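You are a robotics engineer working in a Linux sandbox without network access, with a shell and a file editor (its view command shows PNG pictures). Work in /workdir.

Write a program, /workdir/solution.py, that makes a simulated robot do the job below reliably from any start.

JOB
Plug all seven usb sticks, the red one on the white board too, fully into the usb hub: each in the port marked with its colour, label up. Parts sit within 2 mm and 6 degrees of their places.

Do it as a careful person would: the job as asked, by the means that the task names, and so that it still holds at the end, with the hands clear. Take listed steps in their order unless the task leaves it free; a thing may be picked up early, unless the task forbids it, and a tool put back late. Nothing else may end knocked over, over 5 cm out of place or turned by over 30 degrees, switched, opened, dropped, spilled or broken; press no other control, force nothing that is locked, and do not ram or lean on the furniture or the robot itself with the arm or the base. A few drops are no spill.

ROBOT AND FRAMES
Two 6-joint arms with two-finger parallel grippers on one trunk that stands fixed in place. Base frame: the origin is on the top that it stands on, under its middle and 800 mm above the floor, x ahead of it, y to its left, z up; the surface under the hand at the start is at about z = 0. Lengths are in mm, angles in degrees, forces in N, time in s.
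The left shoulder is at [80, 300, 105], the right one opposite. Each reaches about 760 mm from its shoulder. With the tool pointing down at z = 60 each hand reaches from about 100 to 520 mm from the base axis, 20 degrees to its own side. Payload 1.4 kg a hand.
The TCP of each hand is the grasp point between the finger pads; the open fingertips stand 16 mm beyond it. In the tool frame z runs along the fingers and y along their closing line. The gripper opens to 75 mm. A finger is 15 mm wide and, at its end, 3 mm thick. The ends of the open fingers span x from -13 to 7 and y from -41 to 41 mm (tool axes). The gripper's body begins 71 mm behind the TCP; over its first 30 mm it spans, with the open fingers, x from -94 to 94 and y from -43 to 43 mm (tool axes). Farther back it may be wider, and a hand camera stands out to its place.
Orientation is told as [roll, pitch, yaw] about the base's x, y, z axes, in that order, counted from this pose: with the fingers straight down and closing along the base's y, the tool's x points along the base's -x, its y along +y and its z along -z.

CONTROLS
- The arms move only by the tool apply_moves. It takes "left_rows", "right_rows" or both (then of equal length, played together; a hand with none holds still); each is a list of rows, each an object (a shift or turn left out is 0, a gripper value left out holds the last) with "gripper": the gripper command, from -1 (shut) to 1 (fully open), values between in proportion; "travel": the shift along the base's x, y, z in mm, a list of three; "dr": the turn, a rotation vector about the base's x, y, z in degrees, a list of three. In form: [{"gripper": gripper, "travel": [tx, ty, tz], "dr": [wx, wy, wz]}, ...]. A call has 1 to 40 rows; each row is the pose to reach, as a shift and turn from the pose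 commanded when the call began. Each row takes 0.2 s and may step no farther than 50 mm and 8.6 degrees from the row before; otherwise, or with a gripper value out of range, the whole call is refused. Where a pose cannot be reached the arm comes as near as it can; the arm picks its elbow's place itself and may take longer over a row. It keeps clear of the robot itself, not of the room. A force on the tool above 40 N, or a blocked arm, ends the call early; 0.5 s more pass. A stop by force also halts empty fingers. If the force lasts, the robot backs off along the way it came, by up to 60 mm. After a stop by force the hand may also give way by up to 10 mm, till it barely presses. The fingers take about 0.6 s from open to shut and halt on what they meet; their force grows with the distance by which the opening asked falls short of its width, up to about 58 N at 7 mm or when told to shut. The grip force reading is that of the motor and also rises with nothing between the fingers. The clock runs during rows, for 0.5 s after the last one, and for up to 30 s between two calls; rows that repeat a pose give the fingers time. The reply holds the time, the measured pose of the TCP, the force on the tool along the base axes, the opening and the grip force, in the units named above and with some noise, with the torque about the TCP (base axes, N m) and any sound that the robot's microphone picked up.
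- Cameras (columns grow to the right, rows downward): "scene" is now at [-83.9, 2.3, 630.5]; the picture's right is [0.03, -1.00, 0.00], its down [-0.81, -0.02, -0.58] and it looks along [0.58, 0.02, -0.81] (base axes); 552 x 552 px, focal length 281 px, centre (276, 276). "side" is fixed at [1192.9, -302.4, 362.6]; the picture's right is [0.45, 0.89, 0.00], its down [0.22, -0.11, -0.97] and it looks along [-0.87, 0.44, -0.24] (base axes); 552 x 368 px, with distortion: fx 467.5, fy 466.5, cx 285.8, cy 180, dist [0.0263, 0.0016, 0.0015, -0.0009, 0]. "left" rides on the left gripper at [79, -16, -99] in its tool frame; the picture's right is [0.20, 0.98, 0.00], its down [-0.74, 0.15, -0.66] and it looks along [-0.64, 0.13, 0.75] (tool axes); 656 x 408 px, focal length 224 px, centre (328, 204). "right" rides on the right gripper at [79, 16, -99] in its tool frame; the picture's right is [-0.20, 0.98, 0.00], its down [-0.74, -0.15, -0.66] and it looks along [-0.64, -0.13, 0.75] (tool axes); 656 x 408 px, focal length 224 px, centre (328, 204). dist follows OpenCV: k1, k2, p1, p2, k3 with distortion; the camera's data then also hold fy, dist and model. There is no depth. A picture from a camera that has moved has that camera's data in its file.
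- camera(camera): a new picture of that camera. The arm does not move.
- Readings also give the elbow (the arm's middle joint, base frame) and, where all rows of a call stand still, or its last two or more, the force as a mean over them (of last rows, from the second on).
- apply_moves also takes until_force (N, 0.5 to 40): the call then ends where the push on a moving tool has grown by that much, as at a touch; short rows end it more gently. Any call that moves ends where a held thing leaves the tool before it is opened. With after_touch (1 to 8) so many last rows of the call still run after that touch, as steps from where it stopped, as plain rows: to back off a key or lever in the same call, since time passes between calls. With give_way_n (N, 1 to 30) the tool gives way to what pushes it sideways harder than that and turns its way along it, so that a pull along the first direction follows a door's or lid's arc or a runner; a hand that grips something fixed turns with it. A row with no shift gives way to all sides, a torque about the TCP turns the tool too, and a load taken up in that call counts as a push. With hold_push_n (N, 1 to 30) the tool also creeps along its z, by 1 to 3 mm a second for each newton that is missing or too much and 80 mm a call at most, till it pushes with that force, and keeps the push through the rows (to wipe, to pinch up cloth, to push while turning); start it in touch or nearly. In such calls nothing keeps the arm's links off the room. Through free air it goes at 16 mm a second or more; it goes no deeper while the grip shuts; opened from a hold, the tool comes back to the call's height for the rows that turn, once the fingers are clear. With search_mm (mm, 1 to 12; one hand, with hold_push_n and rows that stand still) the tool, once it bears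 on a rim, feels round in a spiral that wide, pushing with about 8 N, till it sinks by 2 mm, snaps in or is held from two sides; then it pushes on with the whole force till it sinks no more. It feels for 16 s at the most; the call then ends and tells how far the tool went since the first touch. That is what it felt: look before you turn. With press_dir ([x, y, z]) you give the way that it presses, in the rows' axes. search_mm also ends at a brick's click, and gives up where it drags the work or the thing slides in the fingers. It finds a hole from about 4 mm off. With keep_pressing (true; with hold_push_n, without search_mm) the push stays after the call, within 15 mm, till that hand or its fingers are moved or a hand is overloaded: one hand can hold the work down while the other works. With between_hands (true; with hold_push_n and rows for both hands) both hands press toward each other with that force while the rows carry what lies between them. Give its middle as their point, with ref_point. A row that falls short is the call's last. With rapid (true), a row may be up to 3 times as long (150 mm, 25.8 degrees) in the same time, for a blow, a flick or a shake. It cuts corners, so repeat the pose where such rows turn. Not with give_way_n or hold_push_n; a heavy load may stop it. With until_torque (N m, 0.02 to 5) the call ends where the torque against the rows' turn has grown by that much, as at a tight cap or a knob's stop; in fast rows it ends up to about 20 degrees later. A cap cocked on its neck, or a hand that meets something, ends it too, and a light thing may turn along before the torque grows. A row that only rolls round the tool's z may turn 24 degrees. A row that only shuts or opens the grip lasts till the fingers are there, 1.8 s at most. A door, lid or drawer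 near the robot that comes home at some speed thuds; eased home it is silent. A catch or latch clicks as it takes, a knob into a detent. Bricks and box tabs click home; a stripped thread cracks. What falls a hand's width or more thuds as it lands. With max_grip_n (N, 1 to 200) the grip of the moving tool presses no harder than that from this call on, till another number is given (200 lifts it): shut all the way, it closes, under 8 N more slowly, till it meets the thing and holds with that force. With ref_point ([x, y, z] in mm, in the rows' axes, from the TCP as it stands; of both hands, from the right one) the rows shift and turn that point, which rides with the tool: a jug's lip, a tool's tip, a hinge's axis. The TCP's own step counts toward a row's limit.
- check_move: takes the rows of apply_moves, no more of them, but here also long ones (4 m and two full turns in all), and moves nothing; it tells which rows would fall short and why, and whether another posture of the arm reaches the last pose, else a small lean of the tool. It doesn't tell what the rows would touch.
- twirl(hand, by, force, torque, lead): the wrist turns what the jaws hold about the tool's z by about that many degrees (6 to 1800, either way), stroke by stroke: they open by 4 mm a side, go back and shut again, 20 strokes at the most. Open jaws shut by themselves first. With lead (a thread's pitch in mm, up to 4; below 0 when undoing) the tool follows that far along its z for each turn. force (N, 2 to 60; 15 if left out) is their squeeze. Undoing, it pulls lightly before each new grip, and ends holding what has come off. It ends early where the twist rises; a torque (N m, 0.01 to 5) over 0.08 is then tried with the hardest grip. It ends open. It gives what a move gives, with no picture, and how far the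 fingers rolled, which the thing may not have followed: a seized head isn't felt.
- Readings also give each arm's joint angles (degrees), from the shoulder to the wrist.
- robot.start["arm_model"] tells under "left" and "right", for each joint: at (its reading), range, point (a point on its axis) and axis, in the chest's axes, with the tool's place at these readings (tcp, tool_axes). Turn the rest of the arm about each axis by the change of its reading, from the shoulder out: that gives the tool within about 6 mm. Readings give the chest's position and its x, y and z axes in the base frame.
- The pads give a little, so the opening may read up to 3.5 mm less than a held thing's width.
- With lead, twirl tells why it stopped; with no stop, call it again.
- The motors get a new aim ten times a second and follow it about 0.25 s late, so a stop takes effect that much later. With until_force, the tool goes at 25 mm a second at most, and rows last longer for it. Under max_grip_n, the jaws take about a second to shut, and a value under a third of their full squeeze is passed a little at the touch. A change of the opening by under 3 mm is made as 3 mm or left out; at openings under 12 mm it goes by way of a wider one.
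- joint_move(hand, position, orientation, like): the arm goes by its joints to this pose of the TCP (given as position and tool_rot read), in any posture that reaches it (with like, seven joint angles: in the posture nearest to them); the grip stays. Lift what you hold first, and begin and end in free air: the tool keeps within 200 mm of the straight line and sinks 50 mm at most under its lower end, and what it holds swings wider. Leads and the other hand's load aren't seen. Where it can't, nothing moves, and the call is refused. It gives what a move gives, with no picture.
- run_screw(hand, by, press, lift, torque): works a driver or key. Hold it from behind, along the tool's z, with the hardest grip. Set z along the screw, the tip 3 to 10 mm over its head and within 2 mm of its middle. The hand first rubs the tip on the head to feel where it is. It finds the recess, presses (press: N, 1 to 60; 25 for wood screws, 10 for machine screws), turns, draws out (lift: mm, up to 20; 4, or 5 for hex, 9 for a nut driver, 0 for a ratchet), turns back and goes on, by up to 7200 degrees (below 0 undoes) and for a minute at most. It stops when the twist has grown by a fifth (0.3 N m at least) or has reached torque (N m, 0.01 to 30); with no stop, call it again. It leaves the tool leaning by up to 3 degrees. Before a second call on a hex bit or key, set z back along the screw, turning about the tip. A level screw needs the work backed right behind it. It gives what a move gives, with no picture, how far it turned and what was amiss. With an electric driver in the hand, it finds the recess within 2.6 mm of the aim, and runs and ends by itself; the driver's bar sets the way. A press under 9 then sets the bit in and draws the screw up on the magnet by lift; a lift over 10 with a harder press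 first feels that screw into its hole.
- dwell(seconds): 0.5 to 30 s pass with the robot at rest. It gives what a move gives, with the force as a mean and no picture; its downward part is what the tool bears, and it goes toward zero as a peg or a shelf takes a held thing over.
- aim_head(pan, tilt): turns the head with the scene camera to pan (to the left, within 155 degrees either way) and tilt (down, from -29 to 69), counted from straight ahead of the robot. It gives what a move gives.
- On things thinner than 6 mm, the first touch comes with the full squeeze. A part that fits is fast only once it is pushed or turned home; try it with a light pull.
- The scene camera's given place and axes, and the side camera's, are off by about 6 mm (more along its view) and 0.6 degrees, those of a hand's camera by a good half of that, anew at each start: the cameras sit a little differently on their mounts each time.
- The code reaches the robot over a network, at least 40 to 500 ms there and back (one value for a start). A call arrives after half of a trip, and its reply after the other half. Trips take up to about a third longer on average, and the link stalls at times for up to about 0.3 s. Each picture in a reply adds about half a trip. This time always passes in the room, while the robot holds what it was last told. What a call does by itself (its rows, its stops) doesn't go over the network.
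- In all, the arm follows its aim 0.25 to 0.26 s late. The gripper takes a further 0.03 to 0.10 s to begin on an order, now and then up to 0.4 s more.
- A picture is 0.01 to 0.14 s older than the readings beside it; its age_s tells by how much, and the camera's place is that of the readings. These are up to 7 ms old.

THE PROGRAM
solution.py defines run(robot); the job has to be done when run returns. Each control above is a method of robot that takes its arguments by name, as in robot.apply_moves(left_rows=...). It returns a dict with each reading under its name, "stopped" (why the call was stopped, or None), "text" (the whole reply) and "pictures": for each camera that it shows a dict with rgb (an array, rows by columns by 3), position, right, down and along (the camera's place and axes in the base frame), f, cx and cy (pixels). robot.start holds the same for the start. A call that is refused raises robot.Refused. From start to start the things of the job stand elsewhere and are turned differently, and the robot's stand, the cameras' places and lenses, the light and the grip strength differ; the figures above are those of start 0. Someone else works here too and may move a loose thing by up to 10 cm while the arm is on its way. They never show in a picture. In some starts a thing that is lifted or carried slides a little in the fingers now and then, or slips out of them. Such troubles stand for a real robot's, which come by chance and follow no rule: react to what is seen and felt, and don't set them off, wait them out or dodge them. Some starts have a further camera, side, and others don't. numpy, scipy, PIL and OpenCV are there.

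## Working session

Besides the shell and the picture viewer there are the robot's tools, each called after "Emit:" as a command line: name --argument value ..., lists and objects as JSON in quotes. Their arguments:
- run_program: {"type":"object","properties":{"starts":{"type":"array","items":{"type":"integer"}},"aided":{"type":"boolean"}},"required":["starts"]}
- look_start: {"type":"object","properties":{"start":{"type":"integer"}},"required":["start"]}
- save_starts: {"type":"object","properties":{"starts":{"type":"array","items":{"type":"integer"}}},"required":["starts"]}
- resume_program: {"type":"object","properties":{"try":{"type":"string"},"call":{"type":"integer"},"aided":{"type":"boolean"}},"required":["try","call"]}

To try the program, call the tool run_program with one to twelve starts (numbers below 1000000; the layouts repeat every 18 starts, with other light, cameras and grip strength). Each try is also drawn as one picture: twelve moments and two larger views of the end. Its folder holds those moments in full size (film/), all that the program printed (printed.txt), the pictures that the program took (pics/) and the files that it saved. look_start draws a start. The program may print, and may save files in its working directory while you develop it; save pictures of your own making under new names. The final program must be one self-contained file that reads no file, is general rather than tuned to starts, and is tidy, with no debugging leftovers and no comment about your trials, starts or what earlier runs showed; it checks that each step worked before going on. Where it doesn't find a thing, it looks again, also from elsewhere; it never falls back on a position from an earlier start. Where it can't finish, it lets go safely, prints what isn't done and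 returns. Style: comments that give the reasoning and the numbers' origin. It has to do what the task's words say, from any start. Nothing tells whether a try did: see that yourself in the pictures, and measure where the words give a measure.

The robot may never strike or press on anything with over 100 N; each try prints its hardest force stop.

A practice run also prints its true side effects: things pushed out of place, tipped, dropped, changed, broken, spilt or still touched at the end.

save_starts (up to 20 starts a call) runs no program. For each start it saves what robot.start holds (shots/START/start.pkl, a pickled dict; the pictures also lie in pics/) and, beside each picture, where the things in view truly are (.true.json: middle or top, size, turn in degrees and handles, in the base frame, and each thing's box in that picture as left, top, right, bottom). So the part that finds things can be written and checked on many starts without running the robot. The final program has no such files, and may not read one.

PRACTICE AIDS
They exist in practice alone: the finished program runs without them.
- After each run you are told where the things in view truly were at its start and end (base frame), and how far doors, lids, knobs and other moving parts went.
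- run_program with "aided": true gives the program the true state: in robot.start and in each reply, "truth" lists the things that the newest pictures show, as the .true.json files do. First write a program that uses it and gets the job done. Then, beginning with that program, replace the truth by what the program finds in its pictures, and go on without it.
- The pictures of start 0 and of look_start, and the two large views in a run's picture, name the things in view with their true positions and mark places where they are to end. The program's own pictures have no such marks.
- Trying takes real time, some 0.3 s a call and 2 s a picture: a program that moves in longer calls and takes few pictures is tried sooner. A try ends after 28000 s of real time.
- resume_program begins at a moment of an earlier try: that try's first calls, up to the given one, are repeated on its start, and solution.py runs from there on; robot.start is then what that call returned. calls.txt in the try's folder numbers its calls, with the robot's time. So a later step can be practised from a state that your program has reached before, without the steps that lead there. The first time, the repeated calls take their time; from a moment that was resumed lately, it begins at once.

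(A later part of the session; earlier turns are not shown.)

```bash
cd /workdir && cat dev/p0.py dev/p1.py
```

```text
"""Plugs seven usb sticks into the ports of their colour."""
import contextlib
import copy
import itertools
import re

import cv2
import numpy as np
from scipy.optimize import least_squares, linear_sum_assignment
from scipy.spatial.transform import Rotation
from scipy.special import ndtr

COLOURS = ("red", "white", "green", "orange", "black", "yellow", "blue")
# Print colours as sRGB, read off the labels and scaled so that white is 1.
TINT = {"red": (0.88, 0.12, 0.12), "white": (1.0, 1.0, 1.0), "green": (0.13, 0.58, 0.22),
        "orange": (0.98, 0.47, 0.11), "black": (0.15, 0.15, 0.16), "yellow": (0.98, 0.77, 0.12),
        "blue": (0.13, 0.29, 0.77)}

# Hub frame: on the table under the middle port, x into the hub, z up. All sizes come from
# a bundle adjustment of hand camera pictures.
PORT_PITCH = 46.0
PORT_Z = 23.0
HUB_SIZE = (51.0, 320.0, 46.0)

# Stick frame: middle of the body's front face, x toward the plug, z toward the label.
BODY_LENGTH = 43.5
BODY_HALF_WIDTH = 9.35
BODY_HALF_HEIGHT = 4.0
PLUG_LENGTH = 13.5
PLUG_HALF_WIDTH = 5.95
PLUG_HALF_HEIGHT = 1.9
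LABEL_X = -17.4
STICK_MIDDLE = (PLUG_LENGTH - BODY_LENGTH) / 2

# One finger in the tool frame as (x, distance outward from its pad, z), measured in the hands'
# own pictures. It is a thin blade that widens toward -x like a wedge.
TIP = np.array([2.0, 0.0, 14.3])
BLADE = np.array([(7, 0, 14.3), (7, 2.3, 14.3), (-3.5, 0, 14.3), (-3.5, 2.4, 14.3),
                  (6, 0, -12), (6, 8.2, -12), (-28.5, 0, -12), (-28.5, 3, -12)])
SHANK = np.array([*BLADE[4:], (10, 23, -55), (10, 23, -78), (10, 0, -78), (-50, 0, -38), (-50, 12, -50),
                  (-75, 0, -78)])
# ---------------------------------------------------------------------------- geometry

FINGERS_DOWN = np.diag([-1.0, 1.0, -1.0])


def frame(position=(0, 0, 0), roll=0.0, pitch=0.0, yaw=0.0):
    T = np.eye(4)
    T[:3, :3] = Rotation.from_euler("xyz", (roll, pitch, yaw), degrees=True).as_matrix()
    T[:3, 3] = position
    return T


def tool_frame(position, roll=0.0, pitch=0.0, yaw=0.0):
    T = frame(position, roll, pitch, yaw)
    T[:3, :3] = T[:3, :3] @ FINGERS_DOWN
    return T


def inv(T):
    out = np.eye(4)
    out[:3, :3] = T[:3, :3].T
    out[:3, 3] = -T[:3, :3].T @ T[:3, 3]
    return out


def carry(T, points):
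    return np.asarray(points, float) @ T[:3, :3].T + T[:3, 3]


def nudge(x):
    """The frame for a shift (mm) and a rotation vector (degrees)."""
    T = np.eye(4)
    T[:3, :3] = cv2.Rodrigues(np.radians(np.asarray(x[3:6], float)))[0]
    T[:3, 3] = x[:3]
    return T


def turn_of(R):
    return Rotation.from_matrix(R[:3, :3]).as_rotvec(degrees=True)


def offset(T):
    """The inverse of nudge."""
    return np.r_[T[:3, 3], turn_of(T)]


def gap(goal, now):
    """Shift and turn along the base axes that lead from one pose to another."""
    return np.r_[goal[:3, 3] - now[:3, 3], turn_of(goal[:3, :3] @ now[:3, :3].T)]


def moved(T, step):
    """The inverse of gap."""
    out = nudge(np.r_[0, 0, 0, step[3:]]) @ T
    out[:3, 3] = T[:3, 3] + step[:3]
    return out


def heading(T):
    return float(np.degrees(np.arctan2(T[1, 0], T[0, 0])))


def wrap(angle):
    return (angle + 180.0) % 360.0 - 180.0


def raised(T, dz):
    return frame((0, 0, dz)) @ T


def fingers(shape, opening):
    """The corners of a finger part for both fingers, in the tool frame."""
    half = shape + (0, opening / 2, 0)
    return half, half * (1, -1, 1)


def carry_each(T, points):
    """carry for a stack of frames."""
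    return points @ T[..., :3, :3].swapaxes(-1, -2) + T[..., None, :3, 3]


class Chain:
    """An arm's joints, from the model that the robot gives at the start. All methods take stacks."""

    def __init__(self, model, chest):
        self.used = [i for i, axis in enumerate(model["axis"]) if np.any(axis)]
        self.at = np.array(model["at"])[self.used]
        self.low, self.high = np.array(model["range"], float)[self.used].T
        # The elbow is straight at a reading of 14 degrees; the arm is kept from snapping through.
        self.low[2] = 20
        axes = np.array(model["axis"])[self.used]
        self.axes = axes / np.linalg.norm(axes, axis=1, keepdims=True)
        self.points = np.array(model["point"])[self.used] + chest
        self.tool = frame(np.array(model["tcp"]) + chest)
        self.tool[:3, :3] = Rotation.from_matrix(np.array(model["tool_axes"]).T).as_matrix()
        self.cross = np.array([np.cross(np.eye(3), axis) for axis in self.axes])
        self.foot = self.points[0, :2]

    def forward(self, q):
        """The tool's pose, and a point and the direction of each joint's axis."""
        angles = np.radians(q - self.at)[..., None, None]
        turns = np.eye(3) + np.sin(angles) * self.cross + (1 - np.cos(angles)) * (self.cross @ self.cross)
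        links = np.zeros((*turns.shape[:-2], 4, 4))
        links[..., :3, :3], links[..., 3, 3] = turns, 1
        links[..., :3, 3] = self.points - (turns @ self.points[..., None])[..., 0]
        for i in range(1, 6):
            links[..., i, :, :] = links[..., i - 1, :, :] @ links[..., i, :, :]
        points, axes = ((links[..., :3, :3] @ v[..., None])[..., 0] for v in (self.points, self.axes))
        return links[..., 5, :, :] @ self.tool, points + links[..., :3, 3], axes

    def weight_torques(self, q):
        """Torques (N m) of the links' weights, with masses (kg) usual for an arm of this size."""
        _, points, axes = self.forward(q)
        torques = np.zeros(np.shape(q))
        for last, ends, mass in ((1, [1, 2], 1.5), (2, [2, 3], 1.0), (3, [4], 0.45), (5, [5], 0.9)):
            arm = (points[..., ends, :].mean(-2, keepdims=True) - points) / 1000
            torques += 9.81 * mass * (axes[..., 1] * arm[..., 0] - axes[..., 0] * arm[..., 1]) * (np.arange(6) <= last)
        return torques

    def first_guess(self, T):
        """The starting posture, swung toward the tool pose T."""
        wrist = carry_each(T, np.array([(-44, 0, -170)]))[..., 0, :2] - self.foot
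        bearing = np.degrees(np.arctan2(wrist[..., 1], wrist[..., 0]))
        yaw = np.degrees(np.arctan2(-T[..., 1, 0], -T[..., 0, 0]))
        q = np.tile(self.at, (*bearing.shape, 1))
        q[..., 0], q[..., 5] = bearing * self.axes[0, 2], wrap(yaw - bearing) * np.sign(self.axes[5, 2])
        return q

    def solve(self, T, q, bend=lambda q: 0, margin=0.0):
        """The joint angles from q on that come nearest to T, and the miss in mm or degrees.

        bend(q) is what the true angles have over q. The joints keep margin degrees from their limits.
        """
        low, high = self.low + margin, self.high - margin
        q = np.clip(np.broadcast_to(q, (*T.shape[:-2], 6)), low, high)
        for _ in range(18):
            now, points, axes = self.forward(q + bend(q))
            turn = np.degrees(np.cross(now[..., :3, :3], T[..., :3, :3], axis=-2).sum(-1) / 2)
            miss = np.concatenate([T[..., :3, 3] - now[..., :3, 3], turn], -1)
            size = np.linalg.norm(miss, axis=-1)
            if size.max() < 0.02:
                break
            J = np.concatenate([np.radians(np.cross(axes, now[..., None, :3, 3] - points)), axes], -1)
            pull = (J @ miss[..., None])[..., 0]
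            J[((q <= low) & (pull < 0)) | ((q >= high) & (pull > 0))] = 0
            damping = (0.001 + 0.01 * size)[..., None, None] * np.eye(6)
            step = np.linalg.solve(J @ J.swapaxes(-1, -2) + damping, J @ miss[..., None])[..., 0]
            q = np.clip(q + step / np.maximum(1, np.abs(step).max(-1, keepdims=True) / 25), low, high)
        return q, size
```

```bash
cd /workdir && cat dev/p4.py
```

```text
# ---------------------------------------------------------------------------- the arms

# What is unknown about an arm, as mean and spread: six joint offsets (degrees), the camera's
# shift (mm) and turn on its mount, and how far shoulder, elbow and wrist bend (degrees per N m).
ERROR_MEAN = np.r_[np.zeros(12), 0.05, 0.4, 1.2]
ERROR_SPREAD = np.r_[np.full(6, 2.5), 3.5, 3.5, 7.0, np.full(3, 0.35), 0.1, 0.2, 0.4]
# Friction leaves each joint about this many degrees short of its aim. Shaking the aims by as
# much frees the joints; with these signs their effects at the fingertips nearly cancel.
SHAKE = np.array([0.17, 0.3, -0.3, 0.4, 0.2, 0.2])
WIGGLE = np.outer((3, -2.2, 1.6, -1.1, 0.6, 0), SHAKE)
# Degrees by which each joint yields to a N m, in its servo and its gears together.
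YIELD = np.array([0.74, 0.74, 0.74, 3.5, 3.5, 3.5])
# At this height of the TCP, fingers and stick pass 20 mm over the pins that stand behind the hub.
CARRY_HEIGHT = 92.0


class Trouble(Exception):
    """A step did not work."""


class Hand:
    """One arm. All poses are true ones: readings are corrected by the arm's error model.

    A path is an array of joint readings to aim at, one after the other. The robot is commanded
    to each aim plus a small trim that makes up for the sag at the present place.
    """

    def __init__(self, robot, side):
        self.robot, self.side = robot, side
        self.outward = 1 if side == "left" else -1
        self.chain = Chain(robot.start["arm_model"][side], np.array(robot.start["chest position"]))
        self.errors = ERROR_MEAN.copy()
        self.read(robot.start)
        self.start_afresh()
        self.mount = inv(self.chain.forward(self.q)[0]) @ camera_pose(robot.start["pictures"][side])
        self.held = self.partner = None

    def read(self, reply):
        # The pose reading is steadier than the joints' own.
        reading = tool_frame(reply[self.side + "_position"], *reply[self.side + "_tool_rot"])
        joints = np.array(reply[self.side + "_joint angles"])[self.chain.used]
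        self.q = self.chain.solve(reading, joints, margin=-5)[0]
        self.opening = reply[self.side + "_grip_width"]
        self.force = np.array(reply[self.side + "_force"])  # DEV

    def start_afresh(self):
        """Counts on from where the arm is, as the robot does after a stop."""
        self.aim = self.command = self.q
        self.trim = np.zeros(6)

    def bend(self, q, errors=None):
        errors = self.errors if errors is None else errors
        return errors[:6] + self.chain.weight_torques(q) * np.r_[0, errors[12:15], errors[14], 0]

    def true_pose(self, q, errors=None):
        return self.chain.forward(q + self.bend(q, errors))[0]

    @property
    def pose(self):
        return self.true_pose(self.q)

    def camera_in_tool(self, errors=None):
        return self.mount @ nudge((self.errors if errors is None else errors)[6:12])

    def joints_for(self, T, near=None):
        """The joint readings that bring the tool nearest to T, and the miss."""
        return self.chain.solve(T, self.chain.first_guess(T) if near is None else near, self.bend, margin=2.0)

    def at_station(self, bearing, radius, height, pitch=-5.0, turn=0.0):
        """A tool pose told from the arm's foot; bearing and turn count outward."""
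        return (frame((*self.chain.foot, 0), yaw=self.outward * bearing)
                @ tool_frame((radius, 0, height), 0, pitch, self.outward * turn))

    def look(self):
        view = View(self.robot.camera(camera=self.side)["pictures"][self.side], self.pose @ self.camera_in_tool())
        tool = inv(self.camera_in_tool())
        for part in (*fingers(BLADE, self.opening), *fingers(SHANK, self.opening)):
            view.hide(tool, part, 2)
        # The gripper's body fills the picture behind the fingers' roots.
        view.hide(tool, [(x, y, -62) for x in (10, -94) for y in (-50, 50)], 3)
        return view

    def line(self, T, step=30.0, start=None):
        """The path along a straight line to T, in steps of at most step mm."""
        start = self.aim if start is None else start
        first = self.true_pose(start)
        way = gap(T, first)
        count = int(max(np.linalg.norm(way[:3]) / step, np.linalg.norm(way[3:]) / 7)) + 1
        return self.joints_for(np.array([moved(first, way * k / count) for k in range(1, count + 1)]), start)[0]

    def swing(self, start, end):
        """The path by the joints between two postures, lifted where it would dip."""
        share = np.linspace(0, 1, int(np.abs(end - start).max() / 6) + 2)[1:, None]
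        path = start + share * (end - start)
        poses = self.true_pose(path)
        heights = self.true_pose(np.array([start, end]))[:, 2, 3]
        poses[:, 2, 3] = np.maximum(poses[:, 2, 3], min(heights.max(), CARRY_HEIGHT) * 4 * (share * (1 - share))[:, 0]
                                    + heights.min() * (1 - 2 * share[:, 0]) ** 2)
        return self.joints_for(poses, path)[0]

    def unfolded(self, q):
        """A posture near q at middle reach, from which the arm can swing round freely."""
        T = self.true_pose(q)
        if 200 < np.linalg.norm(T[:2, 3] - self.chain.foot) < 440:
            return q
        bearing = self.outward * self.chain.axes[0, 2] * q[0]
        return np.r_[self.joints_for(self.at_station(bearing, 330, CARRY_HEIGHT + 15))[0][:5], q[5]]

    def route(self, T, then=()):
        """Paths over everything on the table and down to T, or None if the robot cannot follow any.

        The path then must also be in reach from there.
        """
        goal, miss = self.joints_for(T)
        if miss > 15:
            return None
        now = self.true_pose(self.aim)
        # Close to its own foot the arm cannot rise so high; there it is enough to clear the hub.
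        for height in (CARRY_HEIGHT, HUB_SIZE[2] + 24):
            up = self.line(raised(now, max(0, height - now[2, 3])))
            down = np.vstack([self.line(raised(T, max(0, height - T[2, 3])), start=goal)[::-1], goal])
            stops = [up[-1], self.unfolded(up[-1]), self.unfolded(down[0]), down[0]]
            over = np.vstack([up, up[-1], *(self.swing(a, b) for a, b in zip(stops, stops[1:]) if a is not b)])
            # The robot checks few rows at a time, so the part in the air is thinned.
            thinned = over[np.linspace(0, len(over) - 1, min(len(over), 20)).astype(int)]
            if self.reaches(np.vstack([thinned, down, *then])).all():
                return over, down
        return None

    def rows(self, path):
        start, poses = self.chain.forward(self.command)[0], self.chain.forward(path)[0]
        steps = [gap(T, start) for T in poses]
        # A turn past 180 degrees must be told as such, not as a smaller one the other way round.
        for last, step in zip(steps, steps[1:]):
            if np.linalg.norm(step[3:] - last[3:]) > 180:
                step[3:] *= 1 - 360 / np.linalg.norm(step[3:])
        return [{"travel": step[:3].tolist(), "dr": step[3:].tolist()} for step in steps]

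    def reaches(self, path):
        """Asks the robot which rows of a path it reaches without meeting itself."""
        try:
            text = self.robot.check_move(**{self.side + "_rows": self.rows(path)})["text"]
        except self.robot.Refused:
            return np.zeros(len(path), bool)
        short = re.search(r"fall short: row ([\d, ]+)", text)
        return ~np.isin(np.arange(len(path)) + 1, [int(k) for k in short[1].split(",")] if short else [])

    def follow(self, path, opening=None, **options):
        """Plays a path, in rows that keep well within the robot's 50 mm and 8.6 degrees."""
        path, commands = np.atleast_2d(path), [self.command]
        for q in path + self.trim:
            poses = self.chain.forward(np.linspace(commands[-1], q, 5))[0]
            steps = np.array([gap(b, a) for a, b in zip(poses, poses[1:])])
            effort = (np.linalg.norm(steps.reshape(4, 2, 3), axis=2) / (45, 7.5)).max()
            commands += list(np.linspace(commands[-1], q, int(4 * effort) + 2)[1:])
        commands = np.array(commands[1:])
        while len(commands):
            rows = self.rows(commands[:40])
            # Rotation vectors are ambiguous near half a turn, so a call ends well before that.
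            count = next((k for k, row in enumerate(rows) if np.linalg.norm(row["dr"]) > 110), len(rows))
            if opening is not None:
                rows[0]["gripper"] = float(np.clip(opening / 37.5 - 1, -1, 1))
            reply = self.robot.apply_moves(**{self.side + "_rows": rows[:count]}, **options)
            self.read(reply)
            if "out of reach" in reply["text"] or "leant" in reply["text"]: note("   ??", self.side, [l[:130] for l in reply["text"].split("\n") if "out of reach" in l or "leant" in l], quiet="leant" not in reply["text"])  # DEV
            if reply["stopped"]:
                self.start_afresh()
                raise Trouble(reply["stopped"])
            if "out of reach" in reply["text"]:
                self.start_afresh()
                return
            self.command, commands = commands[count - 1], commands[count:]
        self.aim = path[-1]

    def creep(self, path):
        """Plays a path nearby without the rows that are out of reach, as such a row would end it."""
        reached = np.concatenate([self.reaches(part + self.trim) for part in np.array_split(path, len(path) // 40 + 1)])
        if not reached.all(): note("   dropped rows", np.nonzero(~reached)[0], "of", len(path), quiet=True)  # DEV
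        if reached.any():
            self.follow(path[reached])

    def travel(self, T, opening=None):
        paths = self.route(T)
        if paths is None:
            raise Trouble("there is no way for the arm")
        over, down = paths
        self.trim = np.zeros(6)
        self.follow(np.vstack([over, over[-1] + WIGGLE]), opening)
        # Up here the arm is free, so it stands where it is commanded.
        self.start_afresh()
        off = gap(self.true_pose(over[-1]), self.pose)  # DEV
        if np.abs(off).max() > 4: note("   ?? off", self.side, off.round(1))  # DEV
        if np.abs(over[-1] - self.q).max() > 6:
            raise Trouble("the arm was held up on its way")
        if np.abs(down - self.q).max() > 1.5:
            self.follow(down)

    def glide(self, T, step):
        """Goes straight to T and works the joints through their friction there."""
        path = self.line(T, step)
        self.creep(np.vstack([path[:-1], path[-1] + WIGGLE]))

    def settle(self, T, step=15.0, tolerance=1.2):
        """Goes to T through free air and trims what is left, up to the width of the joints' friction."""
        for _ in range(3):
            self.glide(T, step)
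            self.trim = np.clip(self.trim + 0.7 * (self.aim - self.q), -0.6, 0.6)
            miss = np.linalg.norm(gap(T, self.pose)[:3])
            if miss < tolerance:
                return
        if miss > 4:
            raise Trouble("the hand does not get to its place")

    def lead(self, q, point, force):
        """How far the aims must lead the joints q to exert a force on a point, the tool staying as it is."""
        _, points, axes = self.chain.forward(q + self.bend(q))
        return YIELD * (axes * np.cross(point - points, force[..., None, :])).sum(-1) / 1000

    def close(self, limits=(200,)):
        for limit in limits:
            self.follow(self.aim, 0, max_grip_n=limit)

    def open(self, opening):
        self.held = None
        for _ in range(3):
            # The call may be stopped as the stick leaves the fingers.
            with contextlib.suppress(Trouble):
                self.follow(self.aim, opening)
            if self.opening > opening - 5:
                return

    def park(self):
        """Goes out to the arm's own side, clear of the other arm; tells whether it had to move."""
        T = self.at_station(20, 330, 130)
        away = np.linalg.norm(gap(T, self.pose)[:3]) > 30
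        if away:
            self.travel(T)
        return away


def fit_fingers(view, T, opening):
    """The tool's pose in the camera's frame, from the fingertips' outlines; T is good to 6 mm."""
    prior = T
    for blur in (5.0, 2.5, 1.2, 0.8):
        image = cv2.GaussianBlur(view.rgb, (0, 0), np.sqrt(blur ** 2 - BLUR ** 2))
        patches = []
        for blade in fingers(BLADE, opening):
            tip = view.project(T, blade[:4]).mean(0)
            uv = np.round(tip).astype(int) + np.mgrid[-22:23, -22:15].reshape(2, -1).T

            def inside(P, uv=uv, blade=blade):
                corners = view.project(P, blade)
                corners = corners[cv2.convexHull(corners.astype(np.float32), returnPoints=False)[:, 0]]
                normals = (np.roll(corners, -1, 0) - corners)[:, ::-1] * (-1, 1)
                normals /= np.linalg.norm(normals, axis=1, keepdims=True)
                return (uv @ normals.T - (corners * normals).sum(1)).min(1)

            near = np.abs(inside(T)) < 3 + 2.5 * blur
            a, b = ((uv - tip) / 20).T

            def draw(P, near=near, a=a, b=b, inside=inside):
                free = ndtr(-inside(P) / blur)
                return np.stack([np.ones(len(a)), free, free * a, free * b, free * a * a, free * b * b], -1)[near]

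            patches.append((image[uv[near, 1], uv[near, 0]], draw))
        T = match_layers(patches, T, within((6, 6, 6, 0.01, 0.01, 0.01)), prior, 5)[0]
    return T


class HubSurvey:
    """The hub's pose and both arms' errors, fitted together to what the hand cameras see."""

    def __init__(self, hands, pose, order):
        self.hands, self.order, self.marks = hands, order, hub_marks(order)
        self.place = np.r_[pose[:2, 3], heading(pose)]
        # The scene camera's own error is about 10 mm and a degree on the table.
        self.mean = np.r_[ERROR_MEAN, ERROR_MEAN, self.place]
        self.spread = np.r_[ERROR_SPREAD, ERROR_SPREAD, 10, 10, 1.0]
        self.sightings = {hand: [] for hand in hands}
        self.fingertips = {}

    @property
    def pose(self):
        return frame((*self.place[:2], 0), yaw=self.place[2])

    @property
    def corners(self):
        return carry(self.pose, [(x, y * HUB_SIZE[1], z) for x in (0, HUB_SIZE[0]) for y in (-0.5, 0.5)
                                 for z in (0, HUB_SIZE[2])])

    def is_under(self, S):
        x, y, _ = carry(inv(self.pose), middle_of(S))
        return -5 < x < HUB_SIZE[0] + 5 and abs(y) < HUB_SIZE[1] / 2 + 5

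    def port(self, colour):
        return frame((0, port_y(colour, self.order), PORT_Z))

    def sight(self, hand, view):
        """Fits the hub in a hand's picture and learns from it."""
        guess, known = inv(view.pose) @ self.pose, len(self.sightings[hand])
        # An arm's first guess can be more than a port off, so the neighbouring places compete.
        shifts = [0] if known else np.arange(-3, 4) * 0.7 * PORT_PITCH
        fits = [fit_hub(view, guess @ frame((0, y, 0)), self.marks, 50 if known < 2 else 25) for y in shifts]
        fits = [fit_hub(view, fit[0], self.marks, 8) for fit in sorted(filter(None, fits), key=lambda f: -f[2])[:2]]
        fit = max(filter(None, fits), key=lambda f: f[2], default=None)
        note("   hub", hand.side, [f and round(f[2], 2) for f in fits], quiet=True)  # DEV
        if fit is None or fit[2] < (0.8 if known else 1.6):
            return
        # The error model itself is good to about 0.5 mm and 0.1 degrees.
        scatter = np.linalg.inv(fit[1] + 1e-3 * np.eye(6)) + np.diag(np.repeat((0.5, 0.1), 3) ** 2)
        self.sightings[hand].append((hand.q, fit[0], np.linalg.cholesky(np.linalg.inv(scatter)).T))
        self.adjust()

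    def learn_fingers(self, hand, views):
        """The fingers stay put in the pictures, so in the mean of them all they stand out alone."""
        mean = copy.copy(views[0])
        mean.rgb = np.mean([view.rgb for view in views], 0)
        self.fingertips[hand] = carry(fit_fingers(mean, inv(hand.camera_in_tool()), hand.opening), TIP)
        self.adjust()

    def adjust(self):
        def misses(x):
            hub, out = frame((*x[-3:-1], 0), yaw=x[-1]), [(x - self.mean) / self.spread]
            for hand, errors in zip(self.hands, np.split(x[:-3], 2)):
                camera = hand.camera_in_tool(errors)
                if hand in self.fingertips:
                    out.append((carry(camera, self.fingertips[hand]) - TIP) / 0.4)
                tools = hand.true_pose(np.reshape([q for q, _, _ in self.sightings[hand]], (-1, 6)), errors)
                out += [weight @ offset(inv(tool @ camera @ T) @ hub)
                        for tool, (_, T, weight) in zip(tools, self.sightings[hand])]
            return np.concatenate(out)

        x = np.r_[self.hands[0].errors, self.hands[1].errors, self.place]
        fit = least_squares(misses, x, x_scale=self.spread, loss="soft_l1", f_scale=4, max_nfev=12, ftol=1e-3)
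        (self.hands[0].errors, self.hands[1].errors), self.place = np.split(fit.x[:-3], 2), fit.x[-3:]
        self.cost = fit.cost  # DEV

    def calibrate(self, hand):
        """Looks at the hub with the wrist turned every way, which tells the joints' errors apart."""
        side, views = hand.outward, []
        for x, y, z, roll, pitch, yaw in ((-20, 0, 115, 0, -10, 0), (-20, 0, 95, 0, -25, -35), (-10, -20, 90, 0, -20, 30),
                                          (-10, 0, 95, -20, -5, 0), (-10, 0, 95, 20, -5, -10), (-25, 60, 85, 0, -20, 0),
                                          (-25, -60, 85, 0, -25, -20)):
            # The middle of the views is 210 mm inward of the arm's foot, or at the hub's end.
            y = np.clip(hand.chain.foot[1] - side * 210 - self.place[1], -130, 130) + side * y
            try:
                hand.travel(self.pose @ tool_frame((x, y, z), side * roll, pitch, side * yaw))
            except Trouble as e:
                note("   cal skipped", hand.side, y, e)  # DEV
                continue
            views.append(hand.look())
            self.sight(hand, views[-1])
        if len(self.sightings[hand]) >= 3:
            self.learn_fingers(hand, views)
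        note("cal", hand.side, len(self.sightings[hand]), hand.errors.round(1), self.place.round(1), round(self.cost))  # DEV
        hand.park()
        return hand in self.fingertips
```

```bash
cd /workdir && cat dev/p5.py dev/rec.py dev/mk.sh dev/ed.py dev/n.sh
```

```text
# ---------------------------------------------------------------------------- planning

ON_HUB = HUB_SIZE[2] + 4.25  # height of the middle of a stick that lies on the hub
# The table, and the trunk's foot, clamp and post as the hand cameras show them, with 5 mm to spare.
SURROUNDINGS = [(frame((0, 0, -100)), (2000, 2000, 100), 0),
                *((frame(), (0, 0, height), radius) for radius, height in ((65, 45), (52, 80), (30, 600)))]


def hand_points(opening):
    """Points along the edges of both fingers and of the gripper's body, and on the camera."""
    roots = np.array([(10, 0, -55), (10, 23, -55), (-50, 0, -38), (-50, 12, -38)])
    fronts = np.array([(-92, 0, -47), (-92, 23, -47)])
    edges = [np.linspace(a, b, 8).reshape(-1, 3) for a, b in ((BLADE[:4], BLADE[4:]), (BLADE[4:], roots), (roots[2:], fronts))]
    body = [(-94, y, z) for y in (-43, -14, 14, 43) for z in (-71, -101)]
    return np.vstack([*fingers(np.vstack(edges), opening), body, (94, -25, -85), (94, 0, -85), (94, 25, -85)])


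def clearance(tools, opening, blocks):
    """How far the hand keeps from some blocks, for a stack of tool poses.

    A block is a frame, three half sizes and a radius by which its outline is widened.
    """
    def distance(beyond):
        return np.linalg.norm(np.maximum(beyond, 0), axis=-1) + np.minimum(beyond.max(-1), 0)

    least, points = np.full(tools.shape[:-2], np.inf), hand_points(opening)
    for T, half, radius in blocks:
        beyond = np.abs(carry_each(inv(T) @ tools, points)) - half
        outline = distance(beyond[..., :2]) - radius
        least = np.minimum(least, distance(np.stack([outline, beyond[..., 2]], -1)).min(-1))
    return least


def stick_block(S):
    return S @ frame((STICK_MIDDLE, 0, 0)), ((BODY_LENGTH + PLUG_LENGTH) / 2, BODY_HALF_WIDTH, BODY_HALF_HEIGHT), 0


class Grip:
    """A way to hold a stick; pose is the tool's pose in the stick's frame.

    At turn 0 the fingers' wedges point toward the plug, at 180 toward the tail, and at 90 either
    way the fingers close on the stick's ends. A rolled grip pinches two opposite long edges of
    the body, which friction holds up to about 45 degrees. It lets the wrist stand aside where
    a port lies close in front of the arm's foot. Where even the fingers have no room there, they
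    hold the stick some mm farther ahead, and may then get it only part way in.
    """

    def __init__(self, turn, pitch, roll=0, ahead=0):
        self.roll, self.endwise = roll, abs(turn) == 90
        self.part_way = ahead > 0 and pitch > -20
        self.opening, self.release = (75, 70) if self.endwise else (30, 27) if roll else (40, 28)
        self.widths = (50, 60) if self.endwise else (16, 23)
        # At turn 0 the hold is just so far back that the wedges stay off the hub's upper edge.
        x = STICK_MIDDLE if self.endwise else -17 if turn else np.clip(-34 - pitch / 2 - abs(roll) / 5, -37, -31)
        # The fingertips' rounded ends touch the ground 1.5 mm before their outlines would.
        depth = 2 + 0.15 * abs(roll) if roll else BODY_HALF_HEIGHT - 1.25
        tool = tool_frame((0, 0, 0), 0, pitch, turn)
        pad = carry(tool, TIP - (pitch / 10, 0, 0))
        tool[:3, 3] = x + ahead - pad[0], -pad[1], -depth - carry(tool, BLADE)[:, 2].min()
        self.pose = frame(roll=roll) @ tool
        self.cost = abs(pitch + 8) / 80 + abs(roll) / 40 + 0.6 * self.endwise + ahead / 20 + 0.5 * self.part_way
        self.name = (turn, pitch, roll) + (ahead,) * bool(ahead)  # DEV


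GRIPS = ([Grip(turn, pitch) for turn in (0, 180, 90, -90) for pitch in (18, 6, -8, -18, -28, -36, -42)]
         + [Grip(0, pitch, side * roll) for side in (1, -1) for roll in (16, 24, 31, 37, 42, 46) for pitch in (-14, -7, 0, 6)]
         + [Grip(0, pitch, 24, ahead) for pitch, ahead in ((-21, 8), (-14, 8), (-14, 11))])


class Planner:
    """Finds the cheapest series of carries that takes a stick to its port.

    No one grip serves for every stick, and neither arm reaches everywhere, so a stick may be
    put down on the hub's top, a place known to be clear, and taken again another way. Costs
    count in carries; a row of them holds one for each hand and grip.
    """

    def __init__(self, hub):
        self.hub = hub
        self.ways = [(hand, grip) for hand in hub.hands for grip in GRIPS]
        self.doubts, self.reachable = {}, set()
        ys = np.arange(-135, 136, 30)
        # The stick's weight acts about 19 mm behind its front face.
        flat = [frame((HUB_SIZE[0] / 2, y, ON_HUB), yaw=yaw) @ frame((19, 0, 0)) for y in ys for yaw in range(0, 360, 30)]
        # For a rolled grip the tail lies aslant over the front edge, so that one finger can pass below it.
        edge = [frame((0, y - 10 * np.sign(yaw), ON_HUB), yaw=yaw) @ frame((27, 0, 0)) for y in ys for yaw in (-55, -45, 45)]
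        self.places = hub.pose @ np.array(flat + edge)
        self.costs = self.reach_costs(self.places) + self.room_costs(self.places, [])
        self.costs[len(flat):] += np.tile((0.3, 0.15, 0.15), len(ys))[:, None]

    def reach_costs(self, sticks):
        """Rows of costs for being near the limits of an arm."""
        tools, rows = sticks[:, None] @ np.array([grip.pose for grip in GRIPS]), []
        for hand in self.hub.hands:
            q, miss = hand.joints_for(tools)
            slack = np.minimum(q - hand.chain.low, hand.chain.high - q)
            camera = (tools @ hand.mount)[..., :2, 3]
            cost = (np.maximum(0, 1 - slack / 12) ** 2).sum(-1) + [grip.cost for grip in GRIPS]
            # The camera must keep about 100 mm from the arm's foot and 60 from the trunk.
            for centre, room in ((hand.chain.foot, 135), ((0, 0), 95)):
                cost += np.maximum(0, room - np.linalg.norm(camera - centre, axis=-1)) / 60
            cost += np.maximum(0, -hand.outward * tools[..., 1, 3]) / 250
            rows.append(np.where(miss < 0.5, cost, np.inf))
        return np.hstack(rows)

    def room_costs(self, sticks, others, ported=False):
        """Rows of costs for coming near the table, the trunk, the hub and other sticks."""
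        hub = self.hub.pose @ frame((HUB_SIZE[0] / 2, 0, 0)), (HUB_SIZE[0] / 2, HUB_SIZE[1] / 2, HUB_SIZE[2]), 0
        blocks, rooms = [*SURROUNDINGS, hub, *map(stick_block, others)], []
        for grip in GRIPS:
            if ported:
                rooms.append(clearance(sticks @ frame((-7 * grip.part_way, 0, 0)) @ grip.pose, grip.release, blocks))
            else:
                # Level fingertips are meant to touch what the stick lies on, so they count as lifted a little.
                rooms.append(clearance(raised(sticks @ grip.pose, 0 if grip.roll else 5), grip.opening, blocks))
        room = np.stack(rooms, -1)
        return np.tile(np.where(room > 0, np.maximum(0, 1 - room / 4.5) * 0.7, np.inf), 2)

    def source(self, S, others):
        """The name of the place where a stick lies, and its row of costs."""
        for k, place in enumerate(self.places):
            if np.linalg.norm(middle_of(place) - middle_of(S)) < 6 and abs(wrap(heading(place) - heading(S))) < 8:
                return k, self.costs[k]
        # Far from the hub an arm's heights can be 10 mm off; no stick lies below the table.
        level = raised(S, max(0, BODY_HALF_HEIGHT - S[2, 3]))
        row = (self.reach_costs(S[None]) + self.room_costs(level[None], others))[0]
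        # Wide open fingers may meet something unknown; rolled ones would meet what the stick lies on.
        row += [np.inf if grip.roll else 2.0 * grip.endwise for _, grip in self.ways]
        return tuple(np.round(np.r_[middle_of(S)[:2] / 15, heading(S) / 15])), row

    def port_costs(self, seat, others):
        row = (self.reach_costs(seat[None]) + self.room_costs(seat[None], others, True))[0]
        row[[grip.endwise or grip.pose[0, 0] > 0 for _, grip in self.ways]] = np.inf
        return row

    def way_to_port(self, colour, others):
        """The best hand and grip for a stick that is in its port."""
        seat = self.hub.pose @ self.hub.port(colour)
        row = self.port_costs(seat, others) + self.doubts.get((colour, "again"), 0)
        row[[grip.part_way for _, grip in self.ways]] = np.inf
        for way in np.argsort(row)[:np.isfinite(row).sum()]:
            if self.in_reach(*self.ways[way], seat, 8):
                return self.ways[way]
        raise Trouble("no hand gets to the port")

    def doubt(self, place, hand, grip, cost=1.5):
        """Makes a way of holding less likely to be chosen again at a place."""
        self.doubts.setdefault(place, np.zeros(len(self.ways)))[self.ways.index((hand, grip))] += cost

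    def plan(self, S, colour, others, ready=None):
        """The first carry as (hand, grip, place, pose there), or None if there is no way.

        The places are named as in source, and a port by its colour. The carry ready, for
        which a hand is already over the stick, is preferred.
        """
        seat = self.hub.pose @ self.hub.port(colour)
        start, first = self.source(S, others)
        names, poses = [*range(len(self.places)), start, colour], [*self.places, S, seat]
        rows = np.vstack([self.costs, first, self.port_costs(seat, others)])
        rows[-2] -= [0.4 * (way == ready) for way in self.ways]
        for other in others:
            if other[2, 3] > 35:
                rows[:-2][np.linalg.norm(self.places[:, :3, 3] - other[:3, 3], axis=1) < 110] = np.inf
        while True:
            carries = self.cheapest(rows + [self.doubts.get(name, np.zeros(len(self.ways))) for name in names])
            if carries is None:
                return None
            # The robot's own check has the last word; the port is the likeliest to fail it.
            stops = [(node, way) for way, *nodes in carries for node in nodes][::-1]
            for node, way in stops:
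                if (names[node], way) not in self.reachable:
                    if not self.in_reach(*self.ways[way], poses[node], (names[node] == colour) * (PLUG_LENGTH + 7)):
                        note("   blocked", names[node], self.ways[way][0].side, self.ways[way][1].name, quiet=True)  # DEV
                        self.doubt(names[node], *self.ways[way], np.inf)
                        break
                    self.reachable.add((names[node], way))
            else:
                note("  plan", [(self.ways[w][0].side, self.ways[w][1].name, names[b] if b == len(names) - 1 else show(inv(self.hub.pose) @ poses[b])[[1, 5]].round().tolist()) for w, a, b in carries], quiet=True)  # DEV
                way, _, end = carries[0]
                return (*self.ways[way], names[end], poses[end])

    @staticmethod
    def cheapest(rows):
        """The carries (way, from, to) that lead from the last row but one to the last, five at most."""
        total, steps = np.full(len(rows), np.inf), []
        total[-2] = 0
        for _ in range(5):
            taken = total[:, None] + rows + 1
            brought = taken.min(0) + rows
            total = brought.min(1)
            steps.append((taken.argmin(0), brought.argmin(1), total[-1]))
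            total[-2:] = np.inf
        count = int(np.argmin([cost for _, _, cost in steps]))
        if not np.isfinite(steps[count][2]):
            return None
        carries, end = [], len(rows) - 1
        for origins, ways, _ in steps[count::-1]:
            carries.insert(0, (ways[end], origins[ways[end]], end))
            end = carries[0][1]
        return carries

    def in_reach(self, hand, grip, S, stroke):
        """Whether the robot gets to S with some play to all sides; at a port, from stroke mm before it."""
        spots = [(-stroke, 0), (6 - stroke, 4), (6 - stroke, -4)] if stroke else [(-3, 0), (0, 3), (0, -3)]
        tools = S @ np.array([frame((x, y, 0)) for x, y in (*spots, (3, 0))]) @ grip.pose
        path = hand.joints_for(tools)[0]
        if stroke:
            path = np.vstack([path, path[-1] + hand.lead(path[-1], S[:3, 3], 28 * S[:3, 0])])
        # The other arm may be what is in the way.
        return (hand.route(tools[0], path) is not None
                or hand.partner.park() and hand.route(tools[0], path) is not None)


# dev only
import pickle, time
np.set_printoptions(suppress=True, linewidth=190)
REC = None
class Recorder:
    def __init__(self, robot):
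        global REC
        REC = self
        self._r = robot; self.start = robot.start; self.Refused = robot.Refused; self.log = [('start', {}, robot.start)]
        self.spent = {}; self.n = {}; self.kept = []; self.lines = []; self.shots = 0; self.calls = 0; self.t = 0; self.truth = None; self.t0 = time.time()
    def __getattr__(self, name):
        f = getattr(self._r, name)
        def call(**k):
            t=time.time(); o = f(**k); self.spent[name]=self.spent.get(name,0)+time.time()-t; self.n[name]=self.n.get(name,0)+1; self.calls += name != 'check_move'; self.t = o.get('t', self.t)
            if name == 'camera': self.shots += 1; self.truth = o.get('truth')
            self.log.append((name, k, {**{a: b for a, b in o.items() if a != 'pictures'}, 'call': self.calls,
                                       'pictures': {c: {a: b for a, b in p.items() if a != 'rgb'} for c, p in o.get('pictures', {}).items()}}))
            return o
        return call
    def save(self):
        print('real', round(time.time() - self.t0), 'cpu', round(time.process_time()), 'sim', round(self.t), {k[:5]:(self.n[k],round(v)) for k,v in self.spent.items()})
        pickle.dump(self.log, open('log.pkl', 'wb')); pickle.dump(self.kept, open('kept.pkl', 'wb')); open('notes.txt', 'w').write('\n'.join(self.lines) + '\n')
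def note(*a, quiet=False):
    line = ' '.join(map(str, a)).replace('np.float64', '').replace('array', '')
    REC.lines.append('%4d %5.0f ' % (REC.calls, REC.t) + line)
    if not quiet: print(REC.calls, line)
def keep(tag, view, **data):
    REC.kept.append(dict(data, tag=tag, call=view.call, truth=view.truth, pose=view.pose, f=view.f, centre=view.centre, hidden=cv2.imencode('.png', view.hidden)[1]))
_init = View.__init__
def _view(self, *a):
    _init(self, *a); self.call, self.truth = REC.calls, REC.truth
View.__init__ = _view
def rpy(T): return Rotation.from_matrix(T[:3, :3]).as_euler('xyz', degrees=True)
def show(T): return np.r_[T[:3, 3], rpy(T)].round(2)
#!/bin/sh
# dev build: mk.sh [extra.py]
cd /workdir; cat dev/p[0-9].py dev/rec.py $1 > solution.py; python3 -c "import solution"
import re
def sub(path, old, new, count=1):
    s=open(path).read()
    assert s.count(old)>=1, (path, old[:60])
    assert count!=1 or s.count(old)==1, ('many', path, old[:60])
    open(path,'w').write(s.replace(old,new))
def between(path, first, last, new):
    s=open(path).read()
    assert s.count(first)==1,(path,first,s.count(first))
    a=s.index(first); b=s.index(last,a) if last else len(s)
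    open(path,'w').write(s[:a]+new+s[b:])
#!/bin/sh
# n.sh run from to [exclude regex]
awk -v a=$2 -v b=$3 '$1>=a && $1<=b' $(ls -d /workdir/runs/$1 /workdir/runs/$1_* 2>/dev/null | head -1)/notes.txt | grep -v -E "${4:-^$}" | sed 's/  */ /g; s/(\[ */[/g; s/\])/]/g' | awk '/ blocked /{s=s" "$4":"substr($5,1,1)$6$7$8;next}{if(s)print " BLOCKED",s;s="";print}' | cut -c1-${W:-190}
```

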